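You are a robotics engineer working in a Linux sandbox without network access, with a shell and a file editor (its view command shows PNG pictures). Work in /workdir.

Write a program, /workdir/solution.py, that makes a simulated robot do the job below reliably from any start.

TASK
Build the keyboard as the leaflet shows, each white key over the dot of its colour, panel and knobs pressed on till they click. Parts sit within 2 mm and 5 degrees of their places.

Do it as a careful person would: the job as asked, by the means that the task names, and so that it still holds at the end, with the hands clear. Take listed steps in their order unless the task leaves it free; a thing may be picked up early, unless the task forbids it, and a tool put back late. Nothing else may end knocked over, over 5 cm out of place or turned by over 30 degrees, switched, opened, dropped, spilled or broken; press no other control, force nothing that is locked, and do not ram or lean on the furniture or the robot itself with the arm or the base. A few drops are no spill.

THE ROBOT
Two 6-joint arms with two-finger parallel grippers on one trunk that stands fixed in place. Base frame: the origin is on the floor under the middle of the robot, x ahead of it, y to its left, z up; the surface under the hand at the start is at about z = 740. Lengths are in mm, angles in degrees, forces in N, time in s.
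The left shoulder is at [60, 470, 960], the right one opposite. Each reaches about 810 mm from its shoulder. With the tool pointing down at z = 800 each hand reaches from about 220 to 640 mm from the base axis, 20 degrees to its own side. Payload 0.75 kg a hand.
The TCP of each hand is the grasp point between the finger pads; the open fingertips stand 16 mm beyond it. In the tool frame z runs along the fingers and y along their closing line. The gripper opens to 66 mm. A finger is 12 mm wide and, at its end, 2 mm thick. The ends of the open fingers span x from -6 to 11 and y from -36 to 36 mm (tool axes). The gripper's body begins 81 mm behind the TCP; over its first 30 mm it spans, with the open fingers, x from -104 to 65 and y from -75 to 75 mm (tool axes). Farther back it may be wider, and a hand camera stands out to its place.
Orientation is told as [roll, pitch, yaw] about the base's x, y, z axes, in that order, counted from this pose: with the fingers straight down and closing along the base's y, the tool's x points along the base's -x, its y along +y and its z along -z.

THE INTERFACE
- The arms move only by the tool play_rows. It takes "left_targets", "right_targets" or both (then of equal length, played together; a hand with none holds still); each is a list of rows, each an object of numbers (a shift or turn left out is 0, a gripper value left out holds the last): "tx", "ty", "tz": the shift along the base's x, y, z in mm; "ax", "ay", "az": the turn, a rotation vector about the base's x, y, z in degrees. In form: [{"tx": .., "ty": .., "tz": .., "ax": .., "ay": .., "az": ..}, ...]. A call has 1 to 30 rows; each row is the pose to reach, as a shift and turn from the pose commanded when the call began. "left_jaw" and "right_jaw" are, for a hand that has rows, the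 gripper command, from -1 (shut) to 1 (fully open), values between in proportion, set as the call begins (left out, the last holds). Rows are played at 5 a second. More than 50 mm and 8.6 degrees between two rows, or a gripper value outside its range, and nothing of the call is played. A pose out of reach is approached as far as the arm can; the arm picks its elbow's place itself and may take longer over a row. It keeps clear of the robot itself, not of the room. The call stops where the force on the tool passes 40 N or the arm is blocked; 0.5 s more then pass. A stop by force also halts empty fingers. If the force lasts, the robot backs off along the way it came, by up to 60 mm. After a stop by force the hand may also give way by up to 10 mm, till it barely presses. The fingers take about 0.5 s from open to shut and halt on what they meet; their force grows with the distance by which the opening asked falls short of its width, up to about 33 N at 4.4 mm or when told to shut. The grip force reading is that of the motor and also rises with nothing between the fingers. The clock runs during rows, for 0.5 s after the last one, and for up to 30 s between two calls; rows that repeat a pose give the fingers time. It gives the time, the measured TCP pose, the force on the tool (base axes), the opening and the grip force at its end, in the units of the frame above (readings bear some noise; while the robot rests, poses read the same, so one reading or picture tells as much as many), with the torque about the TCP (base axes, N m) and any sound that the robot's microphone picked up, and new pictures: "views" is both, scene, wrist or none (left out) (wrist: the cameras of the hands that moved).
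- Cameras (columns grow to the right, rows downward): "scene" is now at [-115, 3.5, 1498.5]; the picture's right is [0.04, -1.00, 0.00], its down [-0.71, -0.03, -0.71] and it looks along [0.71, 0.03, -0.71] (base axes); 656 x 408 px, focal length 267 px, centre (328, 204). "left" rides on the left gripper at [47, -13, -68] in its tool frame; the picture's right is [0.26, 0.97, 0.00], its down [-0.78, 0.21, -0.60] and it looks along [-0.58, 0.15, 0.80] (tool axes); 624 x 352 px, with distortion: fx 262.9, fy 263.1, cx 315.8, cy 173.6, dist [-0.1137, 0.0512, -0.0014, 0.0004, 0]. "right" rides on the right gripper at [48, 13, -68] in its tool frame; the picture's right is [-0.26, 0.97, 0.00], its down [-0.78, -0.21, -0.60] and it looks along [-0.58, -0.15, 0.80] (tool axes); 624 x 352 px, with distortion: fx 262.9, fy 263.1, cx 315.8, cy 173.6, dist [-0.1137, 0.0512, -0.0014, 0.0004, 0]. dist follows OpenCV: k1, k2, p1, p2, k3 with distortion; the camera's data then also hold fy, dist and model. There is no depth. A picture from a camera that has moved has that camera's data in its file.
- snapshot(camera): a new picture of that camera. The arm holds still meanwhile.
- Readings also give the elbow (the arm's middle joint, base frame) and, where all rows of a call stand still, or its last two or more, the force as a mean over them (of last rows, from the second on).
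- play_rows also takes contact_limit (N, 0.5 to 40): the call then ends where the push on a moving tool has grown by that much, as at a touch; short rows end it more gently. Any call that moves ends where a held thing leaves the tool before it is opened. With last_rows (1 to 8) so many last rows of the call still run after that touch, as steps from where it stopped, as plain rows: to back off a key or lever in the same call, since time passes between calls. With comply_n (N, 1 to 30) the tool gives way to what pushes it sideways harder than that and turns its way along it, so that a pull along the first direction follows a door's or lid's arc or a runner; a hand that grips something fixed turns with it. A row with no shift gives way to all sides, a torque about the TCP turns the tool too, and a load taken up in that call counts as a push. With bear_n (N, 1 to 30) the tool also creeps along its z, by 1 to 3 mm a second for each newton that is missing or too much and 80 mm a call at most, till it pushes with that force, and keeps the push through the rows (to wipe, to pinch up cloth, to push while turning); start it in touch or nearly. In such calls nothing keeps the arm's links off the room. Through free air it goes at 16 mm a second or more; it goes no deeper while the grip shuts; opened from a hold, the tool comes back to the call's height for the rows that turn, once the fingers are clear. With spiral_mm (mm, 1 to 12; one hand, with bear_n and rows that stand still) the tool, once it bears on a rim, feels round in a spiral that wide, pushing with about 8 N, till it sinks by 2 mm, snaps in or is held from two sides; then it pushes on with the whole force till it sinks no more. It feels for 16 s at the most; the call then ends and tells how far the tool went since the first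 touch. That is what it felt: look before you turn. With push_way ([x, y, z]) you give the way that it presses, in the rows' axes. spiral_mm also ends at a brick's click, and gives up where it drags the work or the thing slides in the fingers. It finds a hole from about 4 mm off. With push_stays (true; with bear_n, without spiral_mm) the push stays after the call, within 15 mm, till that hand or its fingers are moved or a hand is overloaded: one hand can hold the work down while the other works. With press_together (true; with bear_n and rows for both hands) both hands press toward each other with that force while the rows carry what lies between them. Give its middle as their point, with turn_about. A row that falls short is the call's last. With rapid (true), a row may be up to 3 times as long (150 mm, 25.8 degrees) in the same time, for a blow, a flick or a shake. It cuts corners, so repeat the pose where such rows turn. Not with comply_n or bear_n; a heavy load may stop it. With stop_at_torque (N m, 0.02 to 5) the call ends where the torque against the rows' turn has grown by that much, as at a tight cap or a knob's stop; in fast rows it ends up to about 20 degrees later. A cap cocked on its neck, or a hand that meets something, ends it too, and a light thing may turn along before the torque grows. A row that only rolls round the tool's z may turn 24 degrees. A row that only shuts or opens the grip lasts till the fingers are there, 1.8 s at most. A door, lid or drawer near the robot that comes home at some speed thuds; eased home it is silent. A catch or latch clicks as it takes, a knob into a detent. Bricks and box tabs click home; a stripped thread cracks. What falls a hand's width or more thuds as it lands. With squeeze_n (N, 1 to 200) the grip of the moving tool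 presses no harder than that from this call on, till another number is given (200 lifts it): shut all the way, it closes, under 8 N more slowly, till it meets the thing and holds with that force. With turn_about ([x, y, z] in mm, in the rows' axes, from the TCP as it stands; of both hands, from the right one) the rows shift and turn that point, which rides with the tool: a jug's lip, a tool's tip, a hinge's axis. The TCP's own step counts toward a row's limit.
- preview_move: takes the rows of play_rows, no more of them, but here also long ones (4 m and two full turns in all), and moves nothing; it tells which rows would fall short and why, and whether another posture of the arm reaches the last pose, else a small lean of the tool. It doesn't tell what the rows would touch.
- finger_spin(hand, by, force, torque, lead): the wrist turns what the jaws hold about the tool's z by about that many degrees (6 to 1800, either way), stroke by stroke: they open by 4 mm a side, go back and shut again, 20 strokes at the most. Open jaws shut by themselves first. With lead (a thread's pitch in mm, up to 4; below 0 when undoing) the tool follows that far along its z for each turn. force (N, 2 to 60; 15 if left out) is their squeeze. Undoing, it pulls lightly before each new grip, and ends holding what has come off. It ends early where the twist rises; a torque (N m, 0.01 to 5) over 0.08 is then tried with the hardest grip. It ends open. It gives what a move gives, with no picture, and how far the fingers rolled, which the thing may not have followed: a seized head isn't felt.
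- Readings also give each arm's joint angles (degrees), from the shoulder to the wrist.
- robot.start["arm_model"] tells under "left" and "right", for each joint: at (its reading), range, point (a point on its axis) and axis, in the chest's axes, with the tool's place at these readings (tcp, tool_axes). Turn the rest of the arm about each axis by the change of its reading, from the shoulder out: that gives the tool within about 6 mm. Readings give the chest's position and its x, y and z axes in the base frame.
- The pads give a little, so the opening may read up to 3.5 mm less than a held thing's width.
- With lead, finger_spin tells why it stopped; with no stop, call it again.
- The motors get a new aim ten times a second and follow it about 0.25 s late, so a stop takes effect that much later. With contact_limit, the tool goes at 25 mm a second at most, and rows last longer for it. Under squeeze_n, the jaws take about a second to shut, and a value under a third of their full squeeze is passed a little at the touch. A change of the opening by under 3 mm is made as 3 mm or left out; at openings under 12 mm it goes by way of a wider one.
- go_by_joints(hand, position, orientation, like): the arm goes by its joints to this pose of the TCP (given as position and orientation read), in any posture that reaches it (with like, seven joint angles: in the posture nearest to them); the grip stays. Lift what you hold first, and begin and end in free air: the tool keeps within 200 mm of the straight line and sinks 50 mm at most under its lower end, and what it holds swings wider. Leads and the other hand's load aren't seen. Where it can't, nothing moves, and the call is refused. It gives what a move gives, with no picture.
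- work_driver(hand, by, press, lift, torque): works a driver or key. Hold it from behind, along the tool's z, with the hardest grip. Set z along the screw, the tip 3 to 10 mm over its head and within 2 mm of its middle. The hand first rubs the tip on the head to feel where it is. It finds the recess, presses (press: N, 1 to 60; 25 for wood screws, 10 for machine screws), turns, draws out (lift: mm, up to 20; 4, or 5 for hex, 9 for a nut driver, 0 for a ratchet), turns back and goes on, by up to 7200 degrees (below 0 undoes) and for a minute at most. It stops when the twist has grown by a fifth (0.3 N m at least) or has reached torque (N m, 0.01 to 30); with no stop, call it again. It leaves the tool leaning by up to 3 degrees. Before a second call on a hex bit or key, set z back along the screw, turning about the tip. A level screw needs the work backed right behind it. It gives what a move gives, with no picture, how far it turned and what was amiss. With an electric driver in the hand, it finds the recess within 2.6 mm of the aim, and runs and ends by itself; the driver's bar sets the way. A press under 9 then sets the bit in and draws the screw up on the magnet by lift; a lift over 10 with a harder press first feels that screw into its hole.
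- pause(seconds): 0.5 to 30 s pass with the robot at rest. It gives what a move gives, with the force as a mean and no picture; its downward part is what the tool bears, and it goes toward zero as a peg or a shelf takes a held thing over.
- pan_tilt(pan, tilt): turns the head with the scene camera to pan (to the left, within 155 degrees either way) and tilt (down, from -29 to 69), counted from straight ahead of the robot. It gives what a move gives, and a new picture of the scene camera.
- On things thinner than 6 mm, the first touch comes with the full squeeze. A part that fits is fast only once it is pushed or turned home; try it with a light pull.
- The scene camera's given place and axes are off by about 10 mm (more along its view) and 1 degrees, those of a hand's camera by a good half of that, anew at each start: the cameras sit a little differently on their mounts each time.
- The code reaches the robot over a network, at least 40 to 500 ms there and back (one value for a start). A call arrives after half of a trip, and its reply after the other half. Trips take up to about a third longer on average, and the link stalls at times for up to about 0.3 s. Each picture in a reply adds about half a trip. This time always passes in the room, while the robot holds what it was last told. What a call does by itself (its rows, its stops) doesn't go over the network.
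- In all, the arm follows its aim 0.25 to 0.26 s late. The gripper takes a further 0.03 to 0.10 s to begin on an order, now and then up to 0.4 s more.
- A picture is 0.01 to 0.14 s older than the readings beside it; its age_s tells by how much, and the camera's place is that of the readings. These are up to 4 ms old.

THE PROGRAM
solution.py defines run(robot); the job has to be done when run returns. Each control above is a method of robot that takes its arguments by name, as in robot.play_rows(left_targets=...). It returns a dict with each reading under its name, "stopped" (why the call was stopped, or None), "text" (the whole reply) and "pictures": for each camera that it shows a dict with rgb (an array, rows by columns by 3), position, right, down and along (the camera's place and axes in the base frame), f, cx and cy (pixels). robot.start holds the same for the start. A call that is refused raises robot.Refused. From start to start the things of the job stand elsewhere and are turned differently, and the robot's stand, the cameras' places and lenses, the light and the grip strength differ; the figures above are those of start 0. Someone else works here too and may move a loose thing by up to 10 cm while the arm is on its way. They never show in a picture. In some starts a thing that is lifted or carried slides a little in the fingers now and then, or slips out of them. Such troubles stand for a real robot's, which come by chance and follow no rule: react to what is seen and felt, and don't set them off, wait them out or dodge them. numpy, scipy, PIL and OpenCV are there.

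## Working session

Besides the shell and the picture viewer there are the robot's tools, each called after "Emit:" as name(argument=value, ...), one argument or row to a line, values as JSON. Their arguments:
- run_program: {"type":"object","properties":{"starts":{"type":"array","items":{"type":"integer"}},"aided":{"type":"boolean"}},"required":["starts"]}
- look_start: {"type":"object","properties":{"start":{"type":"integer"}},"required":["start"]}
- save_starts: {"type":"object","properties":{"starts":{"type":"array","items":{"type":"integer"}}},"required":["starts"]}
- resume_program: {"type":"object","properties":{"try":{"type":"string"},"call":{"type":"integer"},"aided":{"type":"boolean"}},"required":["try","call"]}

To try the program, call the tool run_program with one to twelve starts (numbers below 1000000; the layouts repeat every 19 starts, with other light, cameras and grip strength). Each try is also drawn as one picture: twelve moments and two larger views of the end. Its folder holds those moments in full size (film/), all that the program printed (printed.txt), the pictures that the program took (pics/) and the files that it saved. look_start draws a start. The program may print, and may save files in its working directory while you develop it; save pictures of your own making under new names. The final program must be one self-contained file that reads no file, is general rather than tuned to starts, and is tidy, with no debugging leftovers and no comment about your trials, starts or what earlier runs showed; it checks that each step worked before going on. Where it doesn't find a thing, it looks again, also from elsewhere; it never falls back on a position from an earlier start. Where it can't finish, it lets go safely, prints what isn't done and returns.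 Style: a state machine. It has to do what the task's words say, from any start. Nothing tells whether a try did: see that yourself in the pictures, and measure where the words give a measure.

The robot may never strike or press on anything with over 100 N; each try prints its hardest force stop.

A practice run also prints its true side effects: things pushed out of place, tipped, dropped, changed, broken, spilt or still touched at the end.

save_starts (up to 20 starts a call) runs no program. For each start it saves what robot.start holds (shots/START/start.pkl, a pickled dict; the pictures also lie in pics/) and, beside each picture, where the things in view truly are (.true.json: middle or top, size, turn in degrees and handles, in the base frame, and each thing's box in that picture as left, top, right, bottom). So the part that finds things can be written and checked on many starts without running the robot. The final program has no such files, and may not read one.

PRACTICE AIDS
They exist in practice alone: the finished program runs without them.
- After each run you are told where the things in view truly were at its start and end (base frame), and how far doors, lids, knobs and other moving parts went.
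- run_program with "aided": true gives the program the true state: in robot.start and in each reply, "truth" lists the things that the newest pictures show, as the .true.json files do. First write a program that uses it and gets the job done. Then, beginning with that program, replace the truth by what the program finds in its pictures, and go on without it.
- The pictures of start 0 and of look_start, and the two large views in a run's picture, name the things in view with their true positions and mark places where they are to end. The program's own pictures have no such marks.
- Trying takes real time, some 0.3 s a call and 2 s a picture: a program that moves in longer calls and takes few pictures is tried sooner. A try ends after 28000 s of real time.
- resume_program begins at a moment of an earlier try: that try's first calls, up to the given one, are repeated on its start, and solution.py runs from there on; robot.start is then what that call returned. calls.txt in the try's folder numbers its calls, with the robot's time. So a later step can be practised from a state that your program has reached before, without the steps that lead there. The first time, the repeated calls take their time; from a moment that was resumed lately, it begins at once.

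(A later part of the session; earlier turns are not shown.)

```bash
cd /workdir && cat src/50_calibration.py src/60_finding.py
```

```text
# ---------------------------------------------------------------- calibration

def redness(view):
    red, green, blue = cv2.split(view.rgb)
    return (np.clip((red - 1.75 * np.maximum(green, blue) - 5) / 10, -1, 1) * view.free).astype(np.float32)


def spot_case(view):
    """The case's rough pose in a picture of the whole table, or None."""
    evidence = redness(view)
    _, _, stats, centres = cv2.connectedComponentsWithStats(cv2.dilate(np.uint8(evidence > 0), np.ones((5, 5))))
    found = []
    for centre in centres[1:][stats[1:, 4] > 150]:
        x, y, _ = view.ground(centre, MAT_Z + 25)
        if 200 < x < 800 and abs(y) < 600:
            poses = [shift(x, y, MAT_Z + 10.5) @ turn('z', yaw) @ shift(-64, -23) for yaw in range(-40, 41, 5)]
            for reach in (30, 5):
                best = match(view, evidence, CASE_LAYERS, poses, reach, margin=12)[0]
                poses = [best[1] @ shift(64, 23) @ turn('z', yaw) @ shift(-64, -23) for yaw in range(-6, 7)]
            found += [best] if best[1][0, 3] > 250 else []
    score, pose = max(found, key=lambda result: result[0], default=(0, None))
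    return pose if score > 500 * (view.f / 270) ** 2 else None


def fit_case_from_afar(view, guess):
    """Fits the case in a picture of a camera whose pose is known only roughly."""
    evidence = redness(view)
    for reach, yaws in ((90, range(-12, 13, 3)), (10, range(-3, 4))):
        poses = [guess @ shift(64, 23, z) @ turn('z', yaw) @ shift(-64, -23) for yaw in yaws for z in (-14, 0, 14)]
        guess = match(view, evidence, CASE_LAYERS, poses, reach, margin=12)[0][1]
    random, best = np.random.default_rng(0), None
    for attempt in range(14):
        start = guess @ shift(64, 23) @ twist(random.normal(size=6) * (3, 3, 5, 2.5, 2.5, 1) * bool(attempt)) @ shift(-64, -23)
        fit = Fit([(view, CASE, ())], guess, (15, 15, 15, 5, 5, 5), (10, 7, 5, 3, 2, 2), start)
        best = fit if best is None or fit.count > best.count else best
        if best.share > 0.5 and attempt > 2:
            break
    return best


def fit_mount(arm, views):
    """Finds where the camera sits from the fingers' outlines. Tells whether it did."""
    for view in views:
        view.pose, view.free = MOUNTS[arm.side], view.inside
    sights = [(view, FingerOutline(view.width), ()) for view in views]
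    random, best = np.random.default_rng(0), None
    for attempt in range(60):
        start = twist(random.normal(size=6) * (5, 4, 6, 0.3, 0.3, 0.3) * bool(attempt))
        fit = Fit(sights, SAME, (5, 5, 7, 1, 1, 1), (30, 20, 10, 5, 3, 2, 2), start)
        best = fit if best is None or fit.count > best.count else best
        if best.share > 0.7 and attempt > 5:
            break
    arm.mount = inv(best.pose) @ MOUNTS[arm.side]
    return best.share > 0.5


class Calibration:
    """Finds the case's pose and the errors of the joints' readings from the hand cameras' sights of the case."""
    SPREAD = np.r_[30, 30, 1.0, 0.1, 0.1, 3, np.tile(np.r_[[2.5] * 6, 0.8, 0.5, 0.8, 0.3, 0.3, 0.3], 2)]

    def __init__(self, arms, case):
        self.arms, self.guess, self.case = arms, case, case
        self.values, self.sights = np.zeros(30), []

    def add(self, arm, view, fit):
        floor = np.diag(np.array([0.3, 0.3, 0.3, 0.07, 0.07, 0.07]) ** 2)
        spread = 2 * np.linalg.inv(fit.information[:6, :6] + 1e-4 * np.eye(6)) + floor
        self.sights.append((arm, view.joints, inv(view.pose) @ fit.pose, np.linalg.inv(np.linalg.cholesky(spread))))

    def misfit(self, values):
        self.case = self.guess @ twist(values[:6])
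        for arm, own in zip(self.arms, values[6:].reshape(2, 12)):
            arm.offsets, arm.seat = own[:6], twist(own[6:])
        errors = [weight @ untwist(inv(arm.tool_at(q) @ arm.mount @ seen) @ self.case) for arm, q, seen, weight in self.sights]
        return np.r_[np.ravel(errors), values / self.SPREAD]

    def solve(self):
        self.values = least_squares(self.misfit, self.values, loss='soft_l1', f_scale=2, max_nfev=25).x
        return self.misfit(self.values)[:6 * len(self.sights)].reshape(-1, 6)


# ---------------------------------------------------------------- finding the loose parts

# How much of the red, green and blue light each key's dot takes away.
DOTS = [(0.28, 1.18, 1.29), (0.06, 0.49, 0.95), (0.03, 0.14, 0.85), (0.87, 0.49, 0.89),
        (1.07, 0.40, 0.42), (1.02, 0.79, 0.38), (0.63, 0.97, 0.43), (0.01, 0.26, 0.19)]
PALE = WHITE_KEYS + [STRIP, PANEL]
TIPPED = {BLACK_KEY: (90, -90), WHEEL: (68, -68), KNOB: (90,), STRIP: (), PANEL: (),
          **{key: (25, -25, 90, -90, 180) for key in WHITE_KEYS}}
FLOORS = {STRIP: (8, 0), PANEL: (8, 0), WHEEL: (1.5,)}
SPIN_AXIS = {KNOB: 2, WHEEL: 1}


class Thing:
    """A part that was seen. `sure` is false for a white key whose dot has not been read."""

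    def __init__(self, shape, pose, quality, sure=True, distance=0.0, square=True):
        self.shape, self.pose, self.quality, self.sure = shape, squared(shape, pose) if square else pose, quality, sure
        self.rank = quality + 0.2 * sure - distance / 1500

    @property
    def middle(self):
        return apply(self.pose, self.shape.middle)

    @property
    def bottom(self):
        return apply(self.pose, self.shape.corners)[:, 2].min()

    @property
    def on_stand(self):
        return self.shape in (STRIP, PANEL, WHEEL) and self.pose[2, 2] > 0.98 and self.bottom > MAT_Z + (-3 if self.shape is WHEEL else 4)

    def overlaps(self, other):
        core = self.shape.middle + np.linspace(-0.4, 0.4, 21)[:, None] * (self.shape.high - self.shape.low) * longest(self.shape)
        return (other.shape.depth(apply(inv(other.pose) @ self.pose, core)) > -2).mean() > 0.25


def longest(shape):
    return np.eye(3)[np.argmax(shape.high - shape.low)]


def squared(shape, pose):
    """Of the poses in which a symmetric part looks the same, the plainest."""
    if shape in (STRIP, WHEEL) and pose[1, 1] < 0:
        pose = pose @ turn('z', 180)
    if shape is WHEEL:
        return pose @ turn('y', np.degrees(np.arctan2(pose[2, 0], pose[2, 2])))
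    if shape is KNOB:
        way = pose[0, :2] if abs(pose[2, 2]) > 0.8 else (pose[2, 1], -pose[2, 0])
        return pose @ turn('z', heading(way))
    return pose


def resting(shape, axes, x, y, floor):
    """The pose with these axes whose middle is over a point and whose lowest corner is on a floor."""
    middle = apply(axes, shape.middle)
    return shift(x - middle[0], y - middle[1], floor - apply(axes, shape.corners)[:, 2].min()) @ axes


def freedom(shape, pose, across, height, tilt, yaw):
    """A spread that is given for level and upright ways, in the shape's own frame."""
    upright = pose[2, :3] ** 2
    spread = np.r_[across ** (1 - upright) * height ** upright, tilt ** (1 - upright) * yaw ** upright]
    if shape in SPIN_AXIS:
        spread[3 + SPIN_AXIS[shape]] = 0.001
    if shape is STRIP:
        spread[4] = 0.1
    return spread


def dot_mismatch(view, shape, pose):
    """How unlike its own dot the colour at a white key's dot is (under 1: like it), or None if it isn't in sight."""
    dot, plain = (view.project(apply(pose, np.c_[circle(x, 0, 5.8, 16), np.full(16, 15.7)])) for x in (-18.1, 1.0))
    ray = apply(inv(pose), view.pose[:3, 3]) - (-18.1, 0, 15.7)
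    if view.is_free(dot).mean() < 0.7 or ray[2] < 0.35 * norm(ray):
        return None
    white, colour = (np.median(view.colours(pixels[None])[0], 0) for pixels in (plain, dot[view.is_free(dot)]))
    taken, own = np.log(np.maximum(white, 1) / np.maximum(colour, 1)) + 1e-6, DOTS[WHITE_KEYS.index(shape)]
    return max(angle_between(taken, own) / 14, abs(np.log(norm(taken) / norm(own))) / 0.75)


class Search:
    """Finds parts in one view: light and dark patches are matched with outlines, then fitted edge by edge."""

    def __init__(self, view, known, area, floor=MAT_Z - 3):
        self.view, self.known, self.floor, self.hints = view, list(known), floor, []
        self.scale = view.f / norm(view.ground(view.centre - (0, 50), floor) - view.pose[:3, 3])
        ground = view.ground(np.indices(view.free.shape)[::-1].transpose(1, 2, 0), floor + 8)
        self.open = view.free * area(ground) * (norm(ground - view.pose[:3, 3]) < 1.8 * (view.pose[2, 3] - floor))
        for shape, pose in self.known:
            self.cover(shape, pose)
        red, green, blue = cv2.split(cv2.GaussianBlur(view.rgb, (0, 0), 0.7).clip(8, 255))
        usual = np.median(green[self.open > 0]) if self.open.any() else 128
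        around = cv2.medianBlur(np.uint8(np.where(self.open > 0, green, usual)), min(int(70 * self.scale), 120) * 2 + 1)
        contrast = np.log(green / around)
        warmth, greenness = np.log((red + 10) / (blue + 10)), np.log((green + 10) / np.sqrt((red + 10) * (blue + 10)))
        mat = (self.open > 0) & (np.abs(warmth) < 0.2) & (np.abs(contrast) < 0.1)
        warmth -= np.median(warmth[mat]) if mat.sum() > 2000 else 0
        grey = np.minimum((0.32 - np.abs(warmth - 0.03)) / 0.06, (0.11 - np.abs(greenness - 0.02)) / 0.03)
        self.light = np.minimum((contrast - 0.15) / 0.08, grey).clip(-1, 1).astype(np.float32)
        self.dark = np.minimum((-0.4 - contrast) / 0.3, grey + 1).clip(-1, 1).astype(np.float32)

    def cover(self, shape, pose):
        self.open[cv2.dilate(self.view.paint(np.zeros_like(self.open), shape, pose), np.ones((5, 5))) > 0] = 0

    def patches(self, evidence):
        """The place and area of each patch that nothing known explains, the largest first."""
        solid = cv2.morphologyEx(np.uint8(evidence > 0) * self.open, cv2.MORPH_OPEN, np.ones((int(2.5 * self.scale) + 2,) * 2))
        count, labels, stats, centres = cv2.connectedComponentsWithStats(solid)
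        for k in sorted(range(1, count), key=lambda k: -stats[k, 4]):
            place = self.view.ground(centres[k], self.floor + 15)
            away = place - self.view.pose[:3, 3]
            area = stats[k, 4] * (away @ self.view.pose[:3, 2]) ** 3 / self.view.f ** 2 / -away[2]
            if area > 90:
                yield place, area

    def outlines(self, shape, poses, reach):
        evidence = (self.light if shape in PALE else self.dark) * self.open
        return match(self.view, evidence, [(shape, 1)], poses, int(reach * self.scale) + 1, top_only=shape in PALE)

    def fill(self, shape, pose):
        """The part of the outline that is in sight, and the part of that which has the shape's tone."""
        stamp = self.view.paint(np.zeros_like(self.open), shape, pose, top_only=shape in PALE) * self.open > 0
        pixels = self.view.project(apply(pose, shape.samples[:, :3]))
        seen = self.view.is_free(pixels).mean() * stamp.any()
        if shape is KNOB:
            evidence = np.maximum(self.light, self.dark) if (self.dark[stamp] > 0).sum() > 0.06 * stamp.sum() else self.dark
        else:
            evidence = self.light if shape in PALE else self.dark
        return seen, (evidence[stamp] > -0.5).sum() / (stamp.sum() + 1)

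    def fit(self, shape, pose, tries=3):
        """The thing that a guess leads to. One view tells height and tilt only for the pale parts."""
        spread = freedom(shape, pose, 8, 6, 5, 5) if shape in PALE else freedom(shape, pose, 8, 0.1, 0.3, 5)
        near = [item for item in self.known if norm(apply(item[1], item[0].middle) - pose[:3, 3]) < 60 + norm(item[0].high - item[0].low)]
        fit = best_fit([(self.view, shape, near)], pose, spread, np.minimum(spread, (3, 1, 1, 2, 1, 1)), tries, (6, 4, 2.5, 2))
        seen, fill = self.fill(shape, fit.pose)
        quality, sure = (fit.share + fit.ends) / 2 * min(1, seen + 0.1) * min(1, fill / 0.7), True
        if shape in WHITE_KEYS:
            mismatch = dot_mismatch(self.view, shape, fit.pose)
            sure = mismatch is not None and mismatch < 1
            quality *= 1 - 0.05 * mismatch if sure else 0.5 if fit.pose[2, 2] > 0.6 else 0.9
        thing = Thing(shape, fit.pose, quality, sure, norm(fit.pose[:3, 3] - self.view.pose[:3, 3]))
        thing.quality *= self.floor - 16 < thing.bottom < self.floor + 45
        return thing

    def explain(self, shapes, model, place, reach, turns, lift=0):
        """Finds where a model's outline fits near a place, then tries the shapes there, first level, then tipped."""
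        poses = [resting(model, turn('z', yaw), *place[:2], self.floor + lift) for yaw in turns]
        score, pose = max(self.outlines(model, poses, reach), key=lambda result: result[0], default=(0, None))
        seen, fill = self.fill(model, pose) if score > 0 else (0, 0)
        if seen < 0.6 or fill < 0.5:
            return []
        middle, yaws = apply(pose, model.middle), heading(pose[:3, 0]) + np.linspace(-0.6, 0.6, 5) * turns.step
        things = []
        for rolls in ((0,), TIPPED[model]):
            guesses = []
            for shape, roll, back in itertools.product(shapes, rolls, (0, 180)):
                poses = [resting(shape, turn('z', yaw + back) @ turn('x', roll), *middle[:2], self.floor + lift)
                         for yaw in yaws[::1 + (len(rolls) > 2)]]
                for score, pose in self.outlines(shape, poses, 12)[:1]:
                    mismatch = dot_mismatch(self.view, shape, pose) if shape in WHITE_KEYS else None
                    guesses.append((score * (1 if mismatch is None else 2 if mismatch < 1.5 else 0.8), shape, pose))
            guesses.sort(key=lambda guess: -guess[0])
            things += [self.fit(shape, pose) for _, shape, pose in guesses[:2 * len(rolls)]]
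            if any(thing.quality > 0.7 for thing in things):
                break
        return things

    def light_things(self, place, area, shapes):
        things, whites = [], [shape for shape in shapes if shape in WHITE_KEYS]
        if KNOB in shapes and area < 300:
            things.append(self.fit(KNOB, resting(KNOB, SAME, *place[:2], self.floor)))
        if PANEL in shapes and area > 4000:
            things += self.explain([PANEL], PANEL, place, 50, range(0, 180, 5), 8)
        if whites and 500 < area and not any(thing.quality > 0.7 for thing in things):
            things += self.explain(whites, WHITE_KEYS[1], place, 40, range(0, 360, 7))
        if STRIP in shapes and 500 < area and not any(thing.quality > 0.7 for thing in things):
            things += self.explain([STRIP], STRIP, place, 60, range(0, 180, 4), 8)
        return things

    def dark_things(self, place, area, shapes):
        things = []
        if BLACK_KEY in shapes and area > 200:
            things += self.explain([BLACK_KEY], BLACK_KEY, place, 30, range(0, 360, 10))
        if WHEEL in shapes and 300 < area < 3000 and not any(thing.quality > 0.7 for thing in things):
            things += self.explain([WHEEL], WHEEL, place, 15, range(0, 180, 10), 5)
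        if KNOB in shapes and 150 < area < 600 and not any(thing.quality > 0.5 for thing in things):
            things += self.explain([KNOB], KNOB, place, 10, range(0, 180, 30))
        return things

    def find(self, shapes):
        """The things of these shapes. Patches left unexplained become hints."""
        found = []
        for evidence, explain in ((self.light, self.light_things), (self.dark, self.dark_things)):
            tried = []
            while len(tried) < 16:
                patch = next((patch for patch in self.patches(evidence) if all(norm(patch[0] - old) > 3 for old in tried)), None)
                if patch is None:
                    break
                tried.append(patch[0])
                best = max(explain(*patch, shapes), key=lambda thing: thing.quality, default=None)
                if best is not None and best.quality > 0.5:
                    found.append(best)
                    self.known.append((best.shape, best.pose))
                    self.cover(best.shape, best.pose)
                else:
                    self.hints.append(patch)
        return found


class Bench:
    """What is known of the table: the case, the parts fitted to it, the loose parts and unexplained patches."""

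    def __init__(self, case):
        self.case, self.fitted, self.things, self.hints, self.stands, self.failed = case, [], [], [], [], []
        self.missing = [STRIP, *WHITE_KEYS, *[BLACK_KEY] * 5, WHEEL, PANEL, *[KNOB] * 3]

    def area(self, points):
        points = apply(inv(self.case), points)
        return (points[..., 0] > -165) & (points[..., 0] < 250) & (np.abs(points[..., 1]) < 600)

    def fixtures(self):
        return [(CASE_HULL, self.case)] + [(shape, self.case) for shape in self.fitted]

    def observe(self, view):
        """Brings the list of loose things up to date with a view."""
        search = Search(view, self.fixtures(), self.area)
        pool, settled = [], []
        for thing in self.things:
            seen, fill = search.fill(thing.shape, thing.pose)
            again = [search.fit(thing.shape, thing.pose)] if seen > 0.6 else []
            pool += [other for other in again if other.quality > 0.5] + [thing] * int(seen < 0.5 or fill > 0.45)
            settled += [other for other in again if other.quality > 0.8 and other.sure]
        for thing in settled:
            search.cover(thing.shape, thing.pose)
        fresh = search.find(list(dict.fromkeys(self.missing)))
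        self.things = []
        for thing in sorted(pool + fresh, key=lambda thing: -thing.rank):
            twins = sum(other.shape is thing.shape and other.sure for other in self.things)
            if twins < self.missing.count(thing.shape) + (not thing.sure) and not any(
                    thing.overlaps(other) or other.overlaps(thing) for other in self.things):
                self.things.append(thing)
        self.hints = [hint for hint in self.hints if all(norm(hint[0] - new[0]) > 25 for new in search.hints)] + search.hints

    def odd_places(self):
        """Where the largest patches lie that belong to no known thing."""
        hints = [hint for hint in self.hints
                 if all(thing.shape.depth(apply(inv(thing.pose), hint[0])) < -15 for thing in self.things)]
        return [place for place, _ in sorted(hints, key=lambda hint: -hint[1])[:5]]

    def measure(self, thing, side, above):
        """Fixes a thing's pose from two views. Tells whether it was found in both."""
        shape, others = thing.shape, self.surroundings(self.case) + [
            (other.shape, other.pose) for other in self.things if other is not thing and norm(other.middle - thing.middle) < 130]
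        spread, middle = freedom(shape, thing.pose, 6, 6, 5, 5), shift(*thing.middle)
        guesses = [thing.pose] + [middle @ turn('z', 180) @ inv(middle) @ thing.pose] * (shape is BLACK_KEY)
        both = max((best_fit([(side, shape, others), (above, shape, others)], guess, spread, spread * 0.35, 6, (8, 5, 4, 3))
                    for guess in guesses), key=lambda fit: fit.merit)
        pose, exact = self.settled(shape, both.pose)
        spread = freedom(shape, pose, 3, *((0.1, 0.2) if exact else (0.7, 1)), 2)
        fits = [best_fit([(view, shape, others)], pose, spread, spread * 0.4, 4) for view in (side, above)]
        thing.pose = squared(shape, fits[1].pose)
        return min(fit.share for fit in fits) > 0.35 and norm(fits[0].pose[:3, 3] - fits[1].pose[:3, 3]) < 4

    def settled(self, shape, pose):
        """A pose that is nearly flat on the mat, the table or a stand, made exactly so; and whether it was."""
        local = inv(self.case) @ pose
        up = np.round(local[2, :3]) * (np.abs(local[2, :3]).max() > np.cos(np.radians(3.5 if shape in PALE else 6)))
        if up.any():
            axes = frame((0, 0, 0), Rotation.align_vectors([(0, 0, 1)], [local[:3, :3] @ up])[0].as_matrix() @ local[:3, :3])
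            middle = apply(local, shape.middle)
            for floor in MAT_LEVEL + np.array(FLOORS.get(shape, (0, TABLE_Z - MAT_Z))):
                flat = resting(shape, axes, *middle[:2], floor)
                if abs(apply(flat, shape.middle)[2] - middle[2]) < 3.5:
                    return self.case @ flat, True
        return pose, False

    def surroundings(self, case):
        return [(shape, case) for shape in (CASE, *self.fitted)]

    def fit_case(self, view, guess, others):
        """The case's pose in a close view, from its own edges and those of the parts on it; or None."""
        items = self.surroundings(guess)
        sights = [(view, shape, [item for item in items if item[0] is not shape] + others) for shape, _ in items]
        fit = best_fit(sights, guess, (3, 3, 3, 1, 1, 1), (1.5, 1.5, 1, 0.2, 0.2, 0.2), 3)
        return fit.pose if fit.share > 0.35 and fit.count > 40 else None

    def take(self, thing):
        self.things.remove(thing)
        if thing.on_stand:
            self.stands.append((STANDS[thing.shape], thing.pose))

    def install(self, shape, slot):
        self.missing.remove(shape)
        self.fitted.append(shape.moved(slot))
```

```bash
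cd /workdir && cat src/70_planning.py
```

```text
# ---------------------------------------------------------------- grips and plans

class Step:
    """One part of the leaflet and its place. Heights count from there.

    From `entry` down the part must be in line with its place; at `meet` its holes meet their pins.
    """

    def __init__(self, name, shape, place, entry, meet, yaws=(0,), pressed=False):
        self.name, self.shape, self.entry, self.meet, self.pressed = name, shape, entry, meet, pressed
        self.slots = np.array([shift(*place) @ turn('z', yaw) for yaw in yaws])


STEPS = [Step('contact strip', STRIP, (73, 0, 0), 15, 8),
         *[Step(f'{colour} key', key, (20, y, RAIL_Z), 17, PIN_Z - RAIL_Z) for colour, key, y in
           zip(('red', 'orange', 'yellow', 'green', 'teal', 'blue', 'purple', 'pink'), WHITE_KEYS, FRONT_PINS)],
         *[Step(f'black key {k + 1}', BLACK_KEY, (44, y, RAIL_Z), 17, PIN_Z - RAIL_Z) for k, y in enumerate(BLACK_PINS)],
         Step('wheel', WHEEL, (33.7, 122.3, 22.5), 26, 9, (0, 180)),
         Step('panel', PANEL, (128, 0, DECK_Z), 22, 20.2, pressed=True),
         *[Step(f'knob {k + 1}', KNOB, (128, y, 35.5), 13.5, 11.8, range(0, 360, 15), True) for k, y in enumerate(SHAFTS)]]

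PRESS_POINTS = {PANEL: [(2, 30), (2, -30)]}


def seating(shape, pose):
    """How far a part with this pose in its slot's frame is off sideways, and how high its highest end stands."""
    reach = np.array([[-0.4], [0.4]]) * (shape.high - shape.low) * longest(shape) * (shape not in SPIN_AXIS)
    moves = apply(pose, shape.middle + reach) - shape.middle - reach
    return norm(moves[:, :2]).max(), moves[:, 2].max()


# Stretches that can be pinched: their axes, the places along x, their extent in y and z.
STRETCHES = {BLACK_KEY: [(SAME, (4, 16, 28, 38), -5.6, 5.6, 0, 26.8), (SAME, (58,), -5.9, 5.9, 0, 15.8)],
             STRIP: [(turn('z', 90), (-70, -45, -22, 0, 22, 45, 70), -6.9, 6.9, 0, 5.9)],
             PANEL: [(turn('z', 90), (-75, -50, -25, 0, 24, 50, 75), -17.3, 36.7, 0, 7.7)],
             KNOB: [(turn('z', yaw), (0,), -9.6, 9.6, 0, 15.6) for yaw in range(0, 180, 15)],
             WHEEL: [(SAME, (0,), -6.7, 6.7, -19.8, 19.8)],
             **{key: [(SAME, (-22, -8, 4), -11, 11, 0, 15.7),
                      (SAME, (26, 39, 52, 66, 80), *key.solids[1].corners[[0, 2], 1], 0, 15.7)] for key in WHITE_KEYS}}
# Grips that show the part and its pins to the camera: places, camera sides, least, best and greatest lean.
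FITTING = {BLACK_KEY: ((28,), (180,), 12, 30, 42), STRIP: ((-22, 0, 22), (0, 180), -15, 5, 30),
           PANEL: ((-75, -25, 0, 24), (0, 180), -15, 22, 42), KNOB: ((0,), (0, 180), 0, 25, 42),
           WHEEL: ((0,), (0, 180), -30, 22, 42), **{key: ((52,), (180,), 22, 32, 42) for key in WHITE_KEYS}}
LEANS = (-40, -30, -15, 0, 12, 22, 28, 33, 38, 42)
SKEWED = 40.0
GRIP = np.dtype([('pose', float, (4, 4)), ('site', float, (4, 4)), ('width', float), ('opening', float),
                 ('cost', float), ('fitting', float)])
# The greatest turns about the upright and about the part's length, for parts that lie too far off for a square grip.
SKEWS = {STRIP: (25, 28), PANEL: (18, 5), KNOB: (0, 25), WHEEL: (25, 15), **{key: (56, 38) for key in (BLACK_KEY, *WHITE_KEYS)}}
STANDS = {STRIP: Shape([box(-32, 32, y - 5, y + 5, -9, -2) for y in (-60, 60)], step=99),
          PANEL: Shape([box(-44, 24, y - 5, y + 5, -9, -2) for y in (-60, 60)], step=99),
          WHEEL: Shape([box(-16, 16, -15, 15, -22, 5)], step=99)}
PINS = Shape([box(x - 1.7, x + 1.7, y - 1.7, y + 1.7, 0, PIN_Z) for x, ys in
              ((20, FRONT_PINS), (44, BLACK_PINS), (102, REAR_PINS + BLACK_PINS)) for y in ys], step=99)
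HAND = hand_points(0)
HAND_SPREADING = hand_points(1) - HAND
HAND_MARGIN = np.clip((8 - HAND[:, 2]) * 0.09, 0, 8)


def hands(tools, widths, which=slice(None)):
    """The points of the hand at many poses and openings."""
    points = HAND[which] + np.reshape(widths, (-1, 1, 1)) * HAND_SPREADING[which]
    return points @ tools[:, :3, :3].transpose(0, 2, 1) + tools[:, None, :3, 3]


def apart(poses, pose):
    return norm((poses - pose)[:, :3].reshape(-1, 12) * np.tile((50, 50, 50, 1), 3))


def stretch_grips(shape, index, roll, random=None):
    """Ways to pinch a stretch that lies rolled by some angle: the square ones, or skewed ones drawn at random.

    A grip's site has its y across the pinch and its z toward the hand.
    """
    axes, places, *extent = STRETCHES[shape][index]
    fit_places, fit_sides, least, best, greatest = FITTING[shape]
    corners = apply(turn('x', -roll), box(0, 1, *extent).corners)
    (_, y0, z0), (_, y1, z1) = corners.min(0), corners.max(0)
    full, skewed = min(9.5, z1 - z0 - 0.6), random is not None
    if skewed:
        (most_yaw, most_tilt), beyond = SKEWS[shape], 3 * (shape not in SPIN_AXIS)
        x, side, lean, yaw, tilt, depth = random.uniform((places[0] - beyond, 0, -50, -most_yaw, -most_tilt, min(5, full)),
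                                                         (places[-1] + beyond, 360, 50, most_yaw, most_tilt, full),
                                                         (12000 // len(STRETCHES[shape]), 6)).T
        side = side // 180 * 180
    else:
        x, side, lean, yaw, tilt, depth = np.array(list(itertools.product(places, (0, 180), LEANS, [0], [0], [full]))).T
    fitting = np.isin(x, fit_places) & np.isin(side, fit_sides) & (least <= lean) & (lean <= greatest) & (roll == 0)
    depth = np.where(fitting & (shape in WHITE_KEYS), 6.5, depth)
    grips = np.zeros(len(x), GRIP)
    site, pose = np.tile(SAME, (2, len(x), 1, 1))
    site[:, 0, 3], site[:, 1, 3], site[:, 2, 3] = x, (y0 + y1) / 2, z1 - depth / 2
    pose[:, :3, :3] = Rotation.from_euler('XZY', np.c_[tilt, yaw + side, lean + 180], degrees=True).as_matrix()
    pose[:, 2, 3] = 4.85 * np.abs(pose[:, 2, 0]) - depth / 2
    grips['site'] = axes @ turn('x', roll) @ site
    grips['pose'] = grips['site'] @ pose @ shift(*np.negative(TIP))
    grips['width'] = y1 - y0
    slant = 14 * np.abs(pose[:, 0, 1]) + 6 * np.abs(pose[:, 2, 1])
    grips['opening'] = np.minimum((y1 - y0 + slant) / np.abs(pose[:, 1, 1]) + 13, OPEN)
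    off_balance = np.abs(x - apply(inv(axes), shape.middle)[0] + 8 * (shape in WHITE_KEYS) + 4 * (shape is BLACK_KEY)) / 45
    grips['cost'] = off_balance + np.abs(lean - 12) / 70 + SKEWED * skewed + np.hypot(yaw, tilt) / 9 + (full - depth) / 2
    grips['fitting'] = np.where(fitting, off_balance + np.abs(lean - best) / 30, np.inf)
    return grips


def straddling(shape, grips):
    """Those grips whose open fingers are clear of the part."""
    return grips[[shape.depth(hands(grip['pose'][None], grip['opening'] - 2, HAND[:, 2] > -8)).max() < -0.5 for grip in grips]]


@functools.cache
def square_grips(shape, index, roll):
    return straddling(shape, stretch_grips(shape, index, roll))


def upward(shape, pose):
    """The stretches and their rolls that face up in this pose."""
    ways = {(index, roll): (pose @ stretch[0] @ turn('x', roll))[2, 2]
            for index, stretch in enumerate(STRETCHES[shape]) for roll in (0, 90, 180, -90)}
    return [way for way in ways if ways[way] > max(ways.values()) - 0.05]


def grips_from_above(shape, pose):
    return np.concatenate([square_grips(shape, *way) for way in upward(shape, pose)])


class Relief:
    """The heights of all that stands on the table, save one thing, in the case's frame."""

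    def __init__(self, bench, but=None):
        self.into = shift(300, 750) @ inv(bench.case)
        self.heights = np.full((1500, 700), -99, np.float32)
        loose = [thing for thing in bench.things if thing is not but]
        stands = bench.stands + [(STANDS[thing.shape], thing.pose) for thing in bench.things if thing.on_stand]
        for items, margin in (([(shape, bench.case) for shape in (CASE, PINS, *bench.fitted)], 0),
                              ([(thing.shape, thing.pose) for thing in loose] + stands, 2)):
            layer = np.full_like(self.heights, -99)
            solids = [apply(self.into @ pose, solid.corners) for shape, pose in items for solid in shape.solids]
            for corners in sorted(solids, key=lambda corners: corners[:, 2].max()):
                fill_hull(layer, corners[:, :2], float(corners[:, 2].max() + margin))
            self.heights = np.maximum(self.heights, cv2.dilate(layer, np.ones((2 * margin + 1,) * 2)))
        self.heights[:, 545:] = np.maximum(self.heights[:, 545:], 1.7 * np.arange(155) - 20)

    def room(self, points, floor=-99.0):
        """How far points lie above what is under them."""
        points = apply(self.into, points)
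        column, row = (np.clip(np.round(points[..., k]), 0, size).astype(int) for k, size in ((0, 699), (1, 1499)))
        return points[..., 2] - np.maximum(self.heights[row, column], floor)

    def cost(self, arm, tools, widths, floor):
        """The strain of each pose; infinite where it is out of reach or the hand touches something as it opens or shuts."""
        costs = arm.strain(tools)
        for width in widths:
            index = np.flatnonzero(np.isfinite(costs))
            for part in np.array_split(index, len(index) // 500 + 1):
                room = self.room(hands(tools[part], np.broadcast_to(width, len(tools))[part]), floor)
                costs[part] += np.where(room.min(1) > 0, 0.25 * (HAND_MARGIN - room).max(1).clip(0), np.inf)
        return costs


STAGES = np.array([shift(x, y, MAT_LEVEL) @ turn('z', yaw) for x in range(-90, 190, 22)
                   for y in range(-310, 370, 28) for yaw in range(-180, 180, 15)])
RANDOM_TURNS = np.array([frame((0, 0, 0), axes) for axes in Rotation.random(700, random_state=0).as_matrix()])


class Planner:
    """Finds how a thing gets to its place: at once, by way of a spot on the mat, or through the other hand."""

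    def __init__(self, arms, bench, step, thing):
        self.arms, self.bench, self.step, self.thing, self.shape = arms, bench, step, thing, thing.shape
        self.relief = Relief(bench, thing)
        self.upright = grips_from_above(self.shape, SAME)
        self.spots = self.favourite = self.tool = None

    def placings(self, arm, poses, widths):
        """For each grip: the cost of fitting the part with it, the slot, and the lowest height at which it can let go."""
        best = np.full((len(poses), 3), np.inf)
        for height in np.arange(1.5, max(self.step.meet - 3.4, 2), 0.5):
            for k, slot in enumerate(self.step.slots):
                tools = self.bench.case @ slot @ shift(z=height) @ poses
                costs = self.relief.cost(arm, tools, (widths, np.minimum(widths + 7, OPEN)), MAT_LEVEL) + height / 10 + 0.3 * (k > 0)
                better = costs < best[:, 0]
                best[better] = np.c_[costs, np.full((len(poses), 2), (k, height))][better]
            if np.isfinite(best[:, 0]).all() or self.shape is KNOB:
                break
        return best

    def fitting(self):
        """Each arm with the grips in which it can fit the part, and their costs."""
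        found = []
        for arm in self.arms:
            grips = self.upright[np.isfinite(self.upright['fitting'])]
            grips['cost'] = grips['fitting'] + self.placings(arm, grips['pose'], grips['width'])[:, 0]
            found.append((arm, grips[np.isfinite(grips['cost'])]))
        return found

    def picks(self, arm, grips):
        """Those grips in which the arm can take the thing where it lies, the cheapest first."""
        floor = min(apply(inv(self.bench.case) @ self.thing.pose, self.shape.corners)[:, 2].min(), MAT_LEVEL) + 0.5
        narrow = grips[grips['opening'] < OPEN]
        narrow['opening'] -= 5
        narrow['cost'] += 0.7
        grips = np.concatenate([grips, narrow])
        tools = self.thing.pose @ grips['pose']
        grips['cost'] += self.relief.cost(arm, tools, (grips['opening'], grips['width']), floor)
        for failed in self.bench.failed:
            grips['cost'] += 1.0 * (apart(tools, failed) < 6)
        if self.favourite is not None:
            grips['cost'] += np.minimum(apart(tools, self.tool) / 40, 1) if arm is self.favourite else 2
        return straddling(self.shape, np.sort(grips[np.isfinite(grips['cost'])], order='cost')[:400])

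    def skewed_picks(self):
        picks, random = [np.zeros(0, GRIP)] * 2, np.random.default_rng(0)
        for _ in range(25):
            grips = np.concatenate([stretch_grips(self.shape, *way, random) for way in upward(self.shape, self.thing.pose)])
            picks = [np.concatenate([old, self.picks(arm, grips[np.isfinite(arm.strain(self.thing.pose @ grips['pose']))])])
                     for arm, old in zip(self.arms, picks)]
            if sum(map(len, picks)) > 100:
                break
        return [np.sort(grips, order='cost') for grips in picks]

    def free_spots(self, axes):
        """Poses with these axes in which the part lies on the mat, well clear of everything."""
        rest = resting(self.shape, axes, 0, 0, 0)
        low, high = (f(apply(rest, self.shape.corners), 0) + margin for f, margin in ((np.min, -9), (np.max, 9)))
        outline = np.array([(x, y, 0) for x in np.linspace(low[0], high[0], int((high - low)[0] / 12) + 2)
                            for y in np.linspace(low[1], high[1], int((high - low)[1] / 12) + 2)])
        points = outline @ STAGES[:, :3, :3].transpose(0, 2, 1) + STAGES[:, None, :3, 3]
        on_mat = ((points[..., :2] > (-122, -350)) & (points[..., :2] < (220, 395))).all((1, 2))
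        free = self.relief.room(apply(self.bench.case, points[on_mat])).min(1) > 0
        return self.bench.case @ STAGES[on_mat][free] @ rest

    def good_spots(self):
        """Spots from which the upright part can go straight to its place, and the costs of that."""
        if self.spots is None:
            spots = self.free_spots(SAME)[::24 if self.shape is KNOB else 1]
            spots = spots[spots[:, 1, 1] > 0.1] if self.shape is STRIP else spots
            costs = np.full(len(spots), np.inf)
            for arm, grips in self.fitting:
                for grip in np.sort(grips, order='cost')[::len(grips) // 8 + 1]:
                    costs = np.minimum(costs, grip['cost'] + self.relief.cost(
                        arm, spots @ grip['pose'], [grip['opening'] + 6], MAT_LEVEL))
            slot = apply(self.bench.case, self.step.slots[0, :3, 3])
            costs += norm(spots[:, :3, 3] - slot) / 400
            self.spots = spots[np.isfinite(costs)], costs[np.isfinite(costs)]
        return self.spots

    def staging(self, arm, pose, width, spots, costs):
        """The cost and the spot for laying the part down from this grip."""
        costs = costs + arm.strain(spots @ pose) + np.abs(arm.solve(spots @ pose) - arm.solve(self.thing.pose @ pose)).max(1) / 250
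        order = np.argsort(costs)[:min(np.isfinite(costs).sum(), 60)]
        order = order[np.isfinite(self.relief.cost(arm, spots[order] @ pose, [min(width + 12, OPEN)], MAT_LEVEL - 1))]
        return (costs[order[0]], spots[order[0]]) if len(order) else (np.inf, None)

    def hand_over(self, giver, pose, width):
        """The cost, the part's pose and the other hand's grip for passing the part on from this grip."""
        taker, best = self.arms[1 - self.arms.index(giver)], (np.inf, None, None)
        grips = self.upright[(self.upright['pose'][:, :3, 2] @ pose[:3, 2] < 0.3) & (self.upright['cost'] < 1.6)]
        gaps = cKDTree(hands(pose[None], width + 10)[0]).query(hands(grips['pose'], grips['opening']))[0]
        grips = grips[(gaps > 4 + 2.5 * HAND_MARGIN).all(1)]
        poses = np.concatenate([shift(x, y, TRAVEL_Z + 55) @ RANDOM_TURNS @ shift(*-self.shape.middle)
                                for x, y in ((330, -60), (330, 60), (400, 0))])

        def comfort(arm, tools):
            return arm.strain(tools, 30) + 2 * np.clip(tools[:, 2, 2] + 0.5, 0, None) + np.where(arm.sign * tools[:, 1, 2] > 0.2, 0, np.inf)

        giving = comfort(giver, poses @ pose)
        poses, giving = poses[np.isfinite(giving)], giving[np.isfinite(giving)]
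        for grip in np.sort(grips, order='cost')[:12 * bool(len(poses))]:
            costs = giving + comfort(taker, poses @ grip['pose']) + grip['cost']
            k = np.argmin(costs)
            if costs[k] < best[0] and np.isfinite(self.staging(taker, grip['pose'], grip['width'], *self.any_spots(SAME))[0]):
                best = costs[k], poses[k], grip
        return best

    def any_spots(self, axes):
        """All free spots, those in the open and near the middle first."""
        spots = self.free_spots(axes)[::5]
        crowd = [-self.relief.room(apply(spot, np.c_[circle(*self.shape.middle[:2], 70, 16), np.zeros(16)]), MAT_LEVEL).clip(-20, 0).mean()
                 for spot in spots]
        return spots, np.array(crowd) / 5 + np.abs(spots[:, 1, 3]) / 300

    def first_grip(self, favourite=None, tool=None):
        """The cost, the arm and the grip with which to take the thing up. An arm that is at a pose already is favoured."""
        self.favourite, self.tool, level = favourite, tool, self.thing.pose[2, 2] > 0.7
        offers = []
        if level and self.thing.sure:
            offers = [(picks[0]['cost'], arm, picks[0]) for arm, grips in self.fitting for picks in [self.picks(arm, grips)] if len(picks)]
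        if offers:
            return min(offers, key=lambda offer: offer[0])
        picks = [self.picks(arm, grips_from_above(self.shape, self.thing.pose)) for arm in self.arms]
        ways = [(30, lambda arm, grip: 5 + self.staging(arm, grip['pose'], grip['width'], *self.good_spots())[0])] * int(level)
        ways += [(6, lambda arm, grip: 15 + self.hand_over(arm, grip['pose'], grip['width'])[0])]
        if not any(map(len, picks)):
            picks, ways = self.skewed_picks(), []
        for count, way in ways + [(1, lambda arm, grip: 25)]:
            offers = [(grip['cost'] + way(arm, grip), arm, grip) for arm, grips in zip(self.arms, picks)
                      for grip in [*grips[:count], *grips[count::len(grips) // count + 1]]]
            best = min(offers, key=lambda offer: offer[0], default=(np.inf, None, None))
            if np.isfinite(best[0]):
                break
        return best
```

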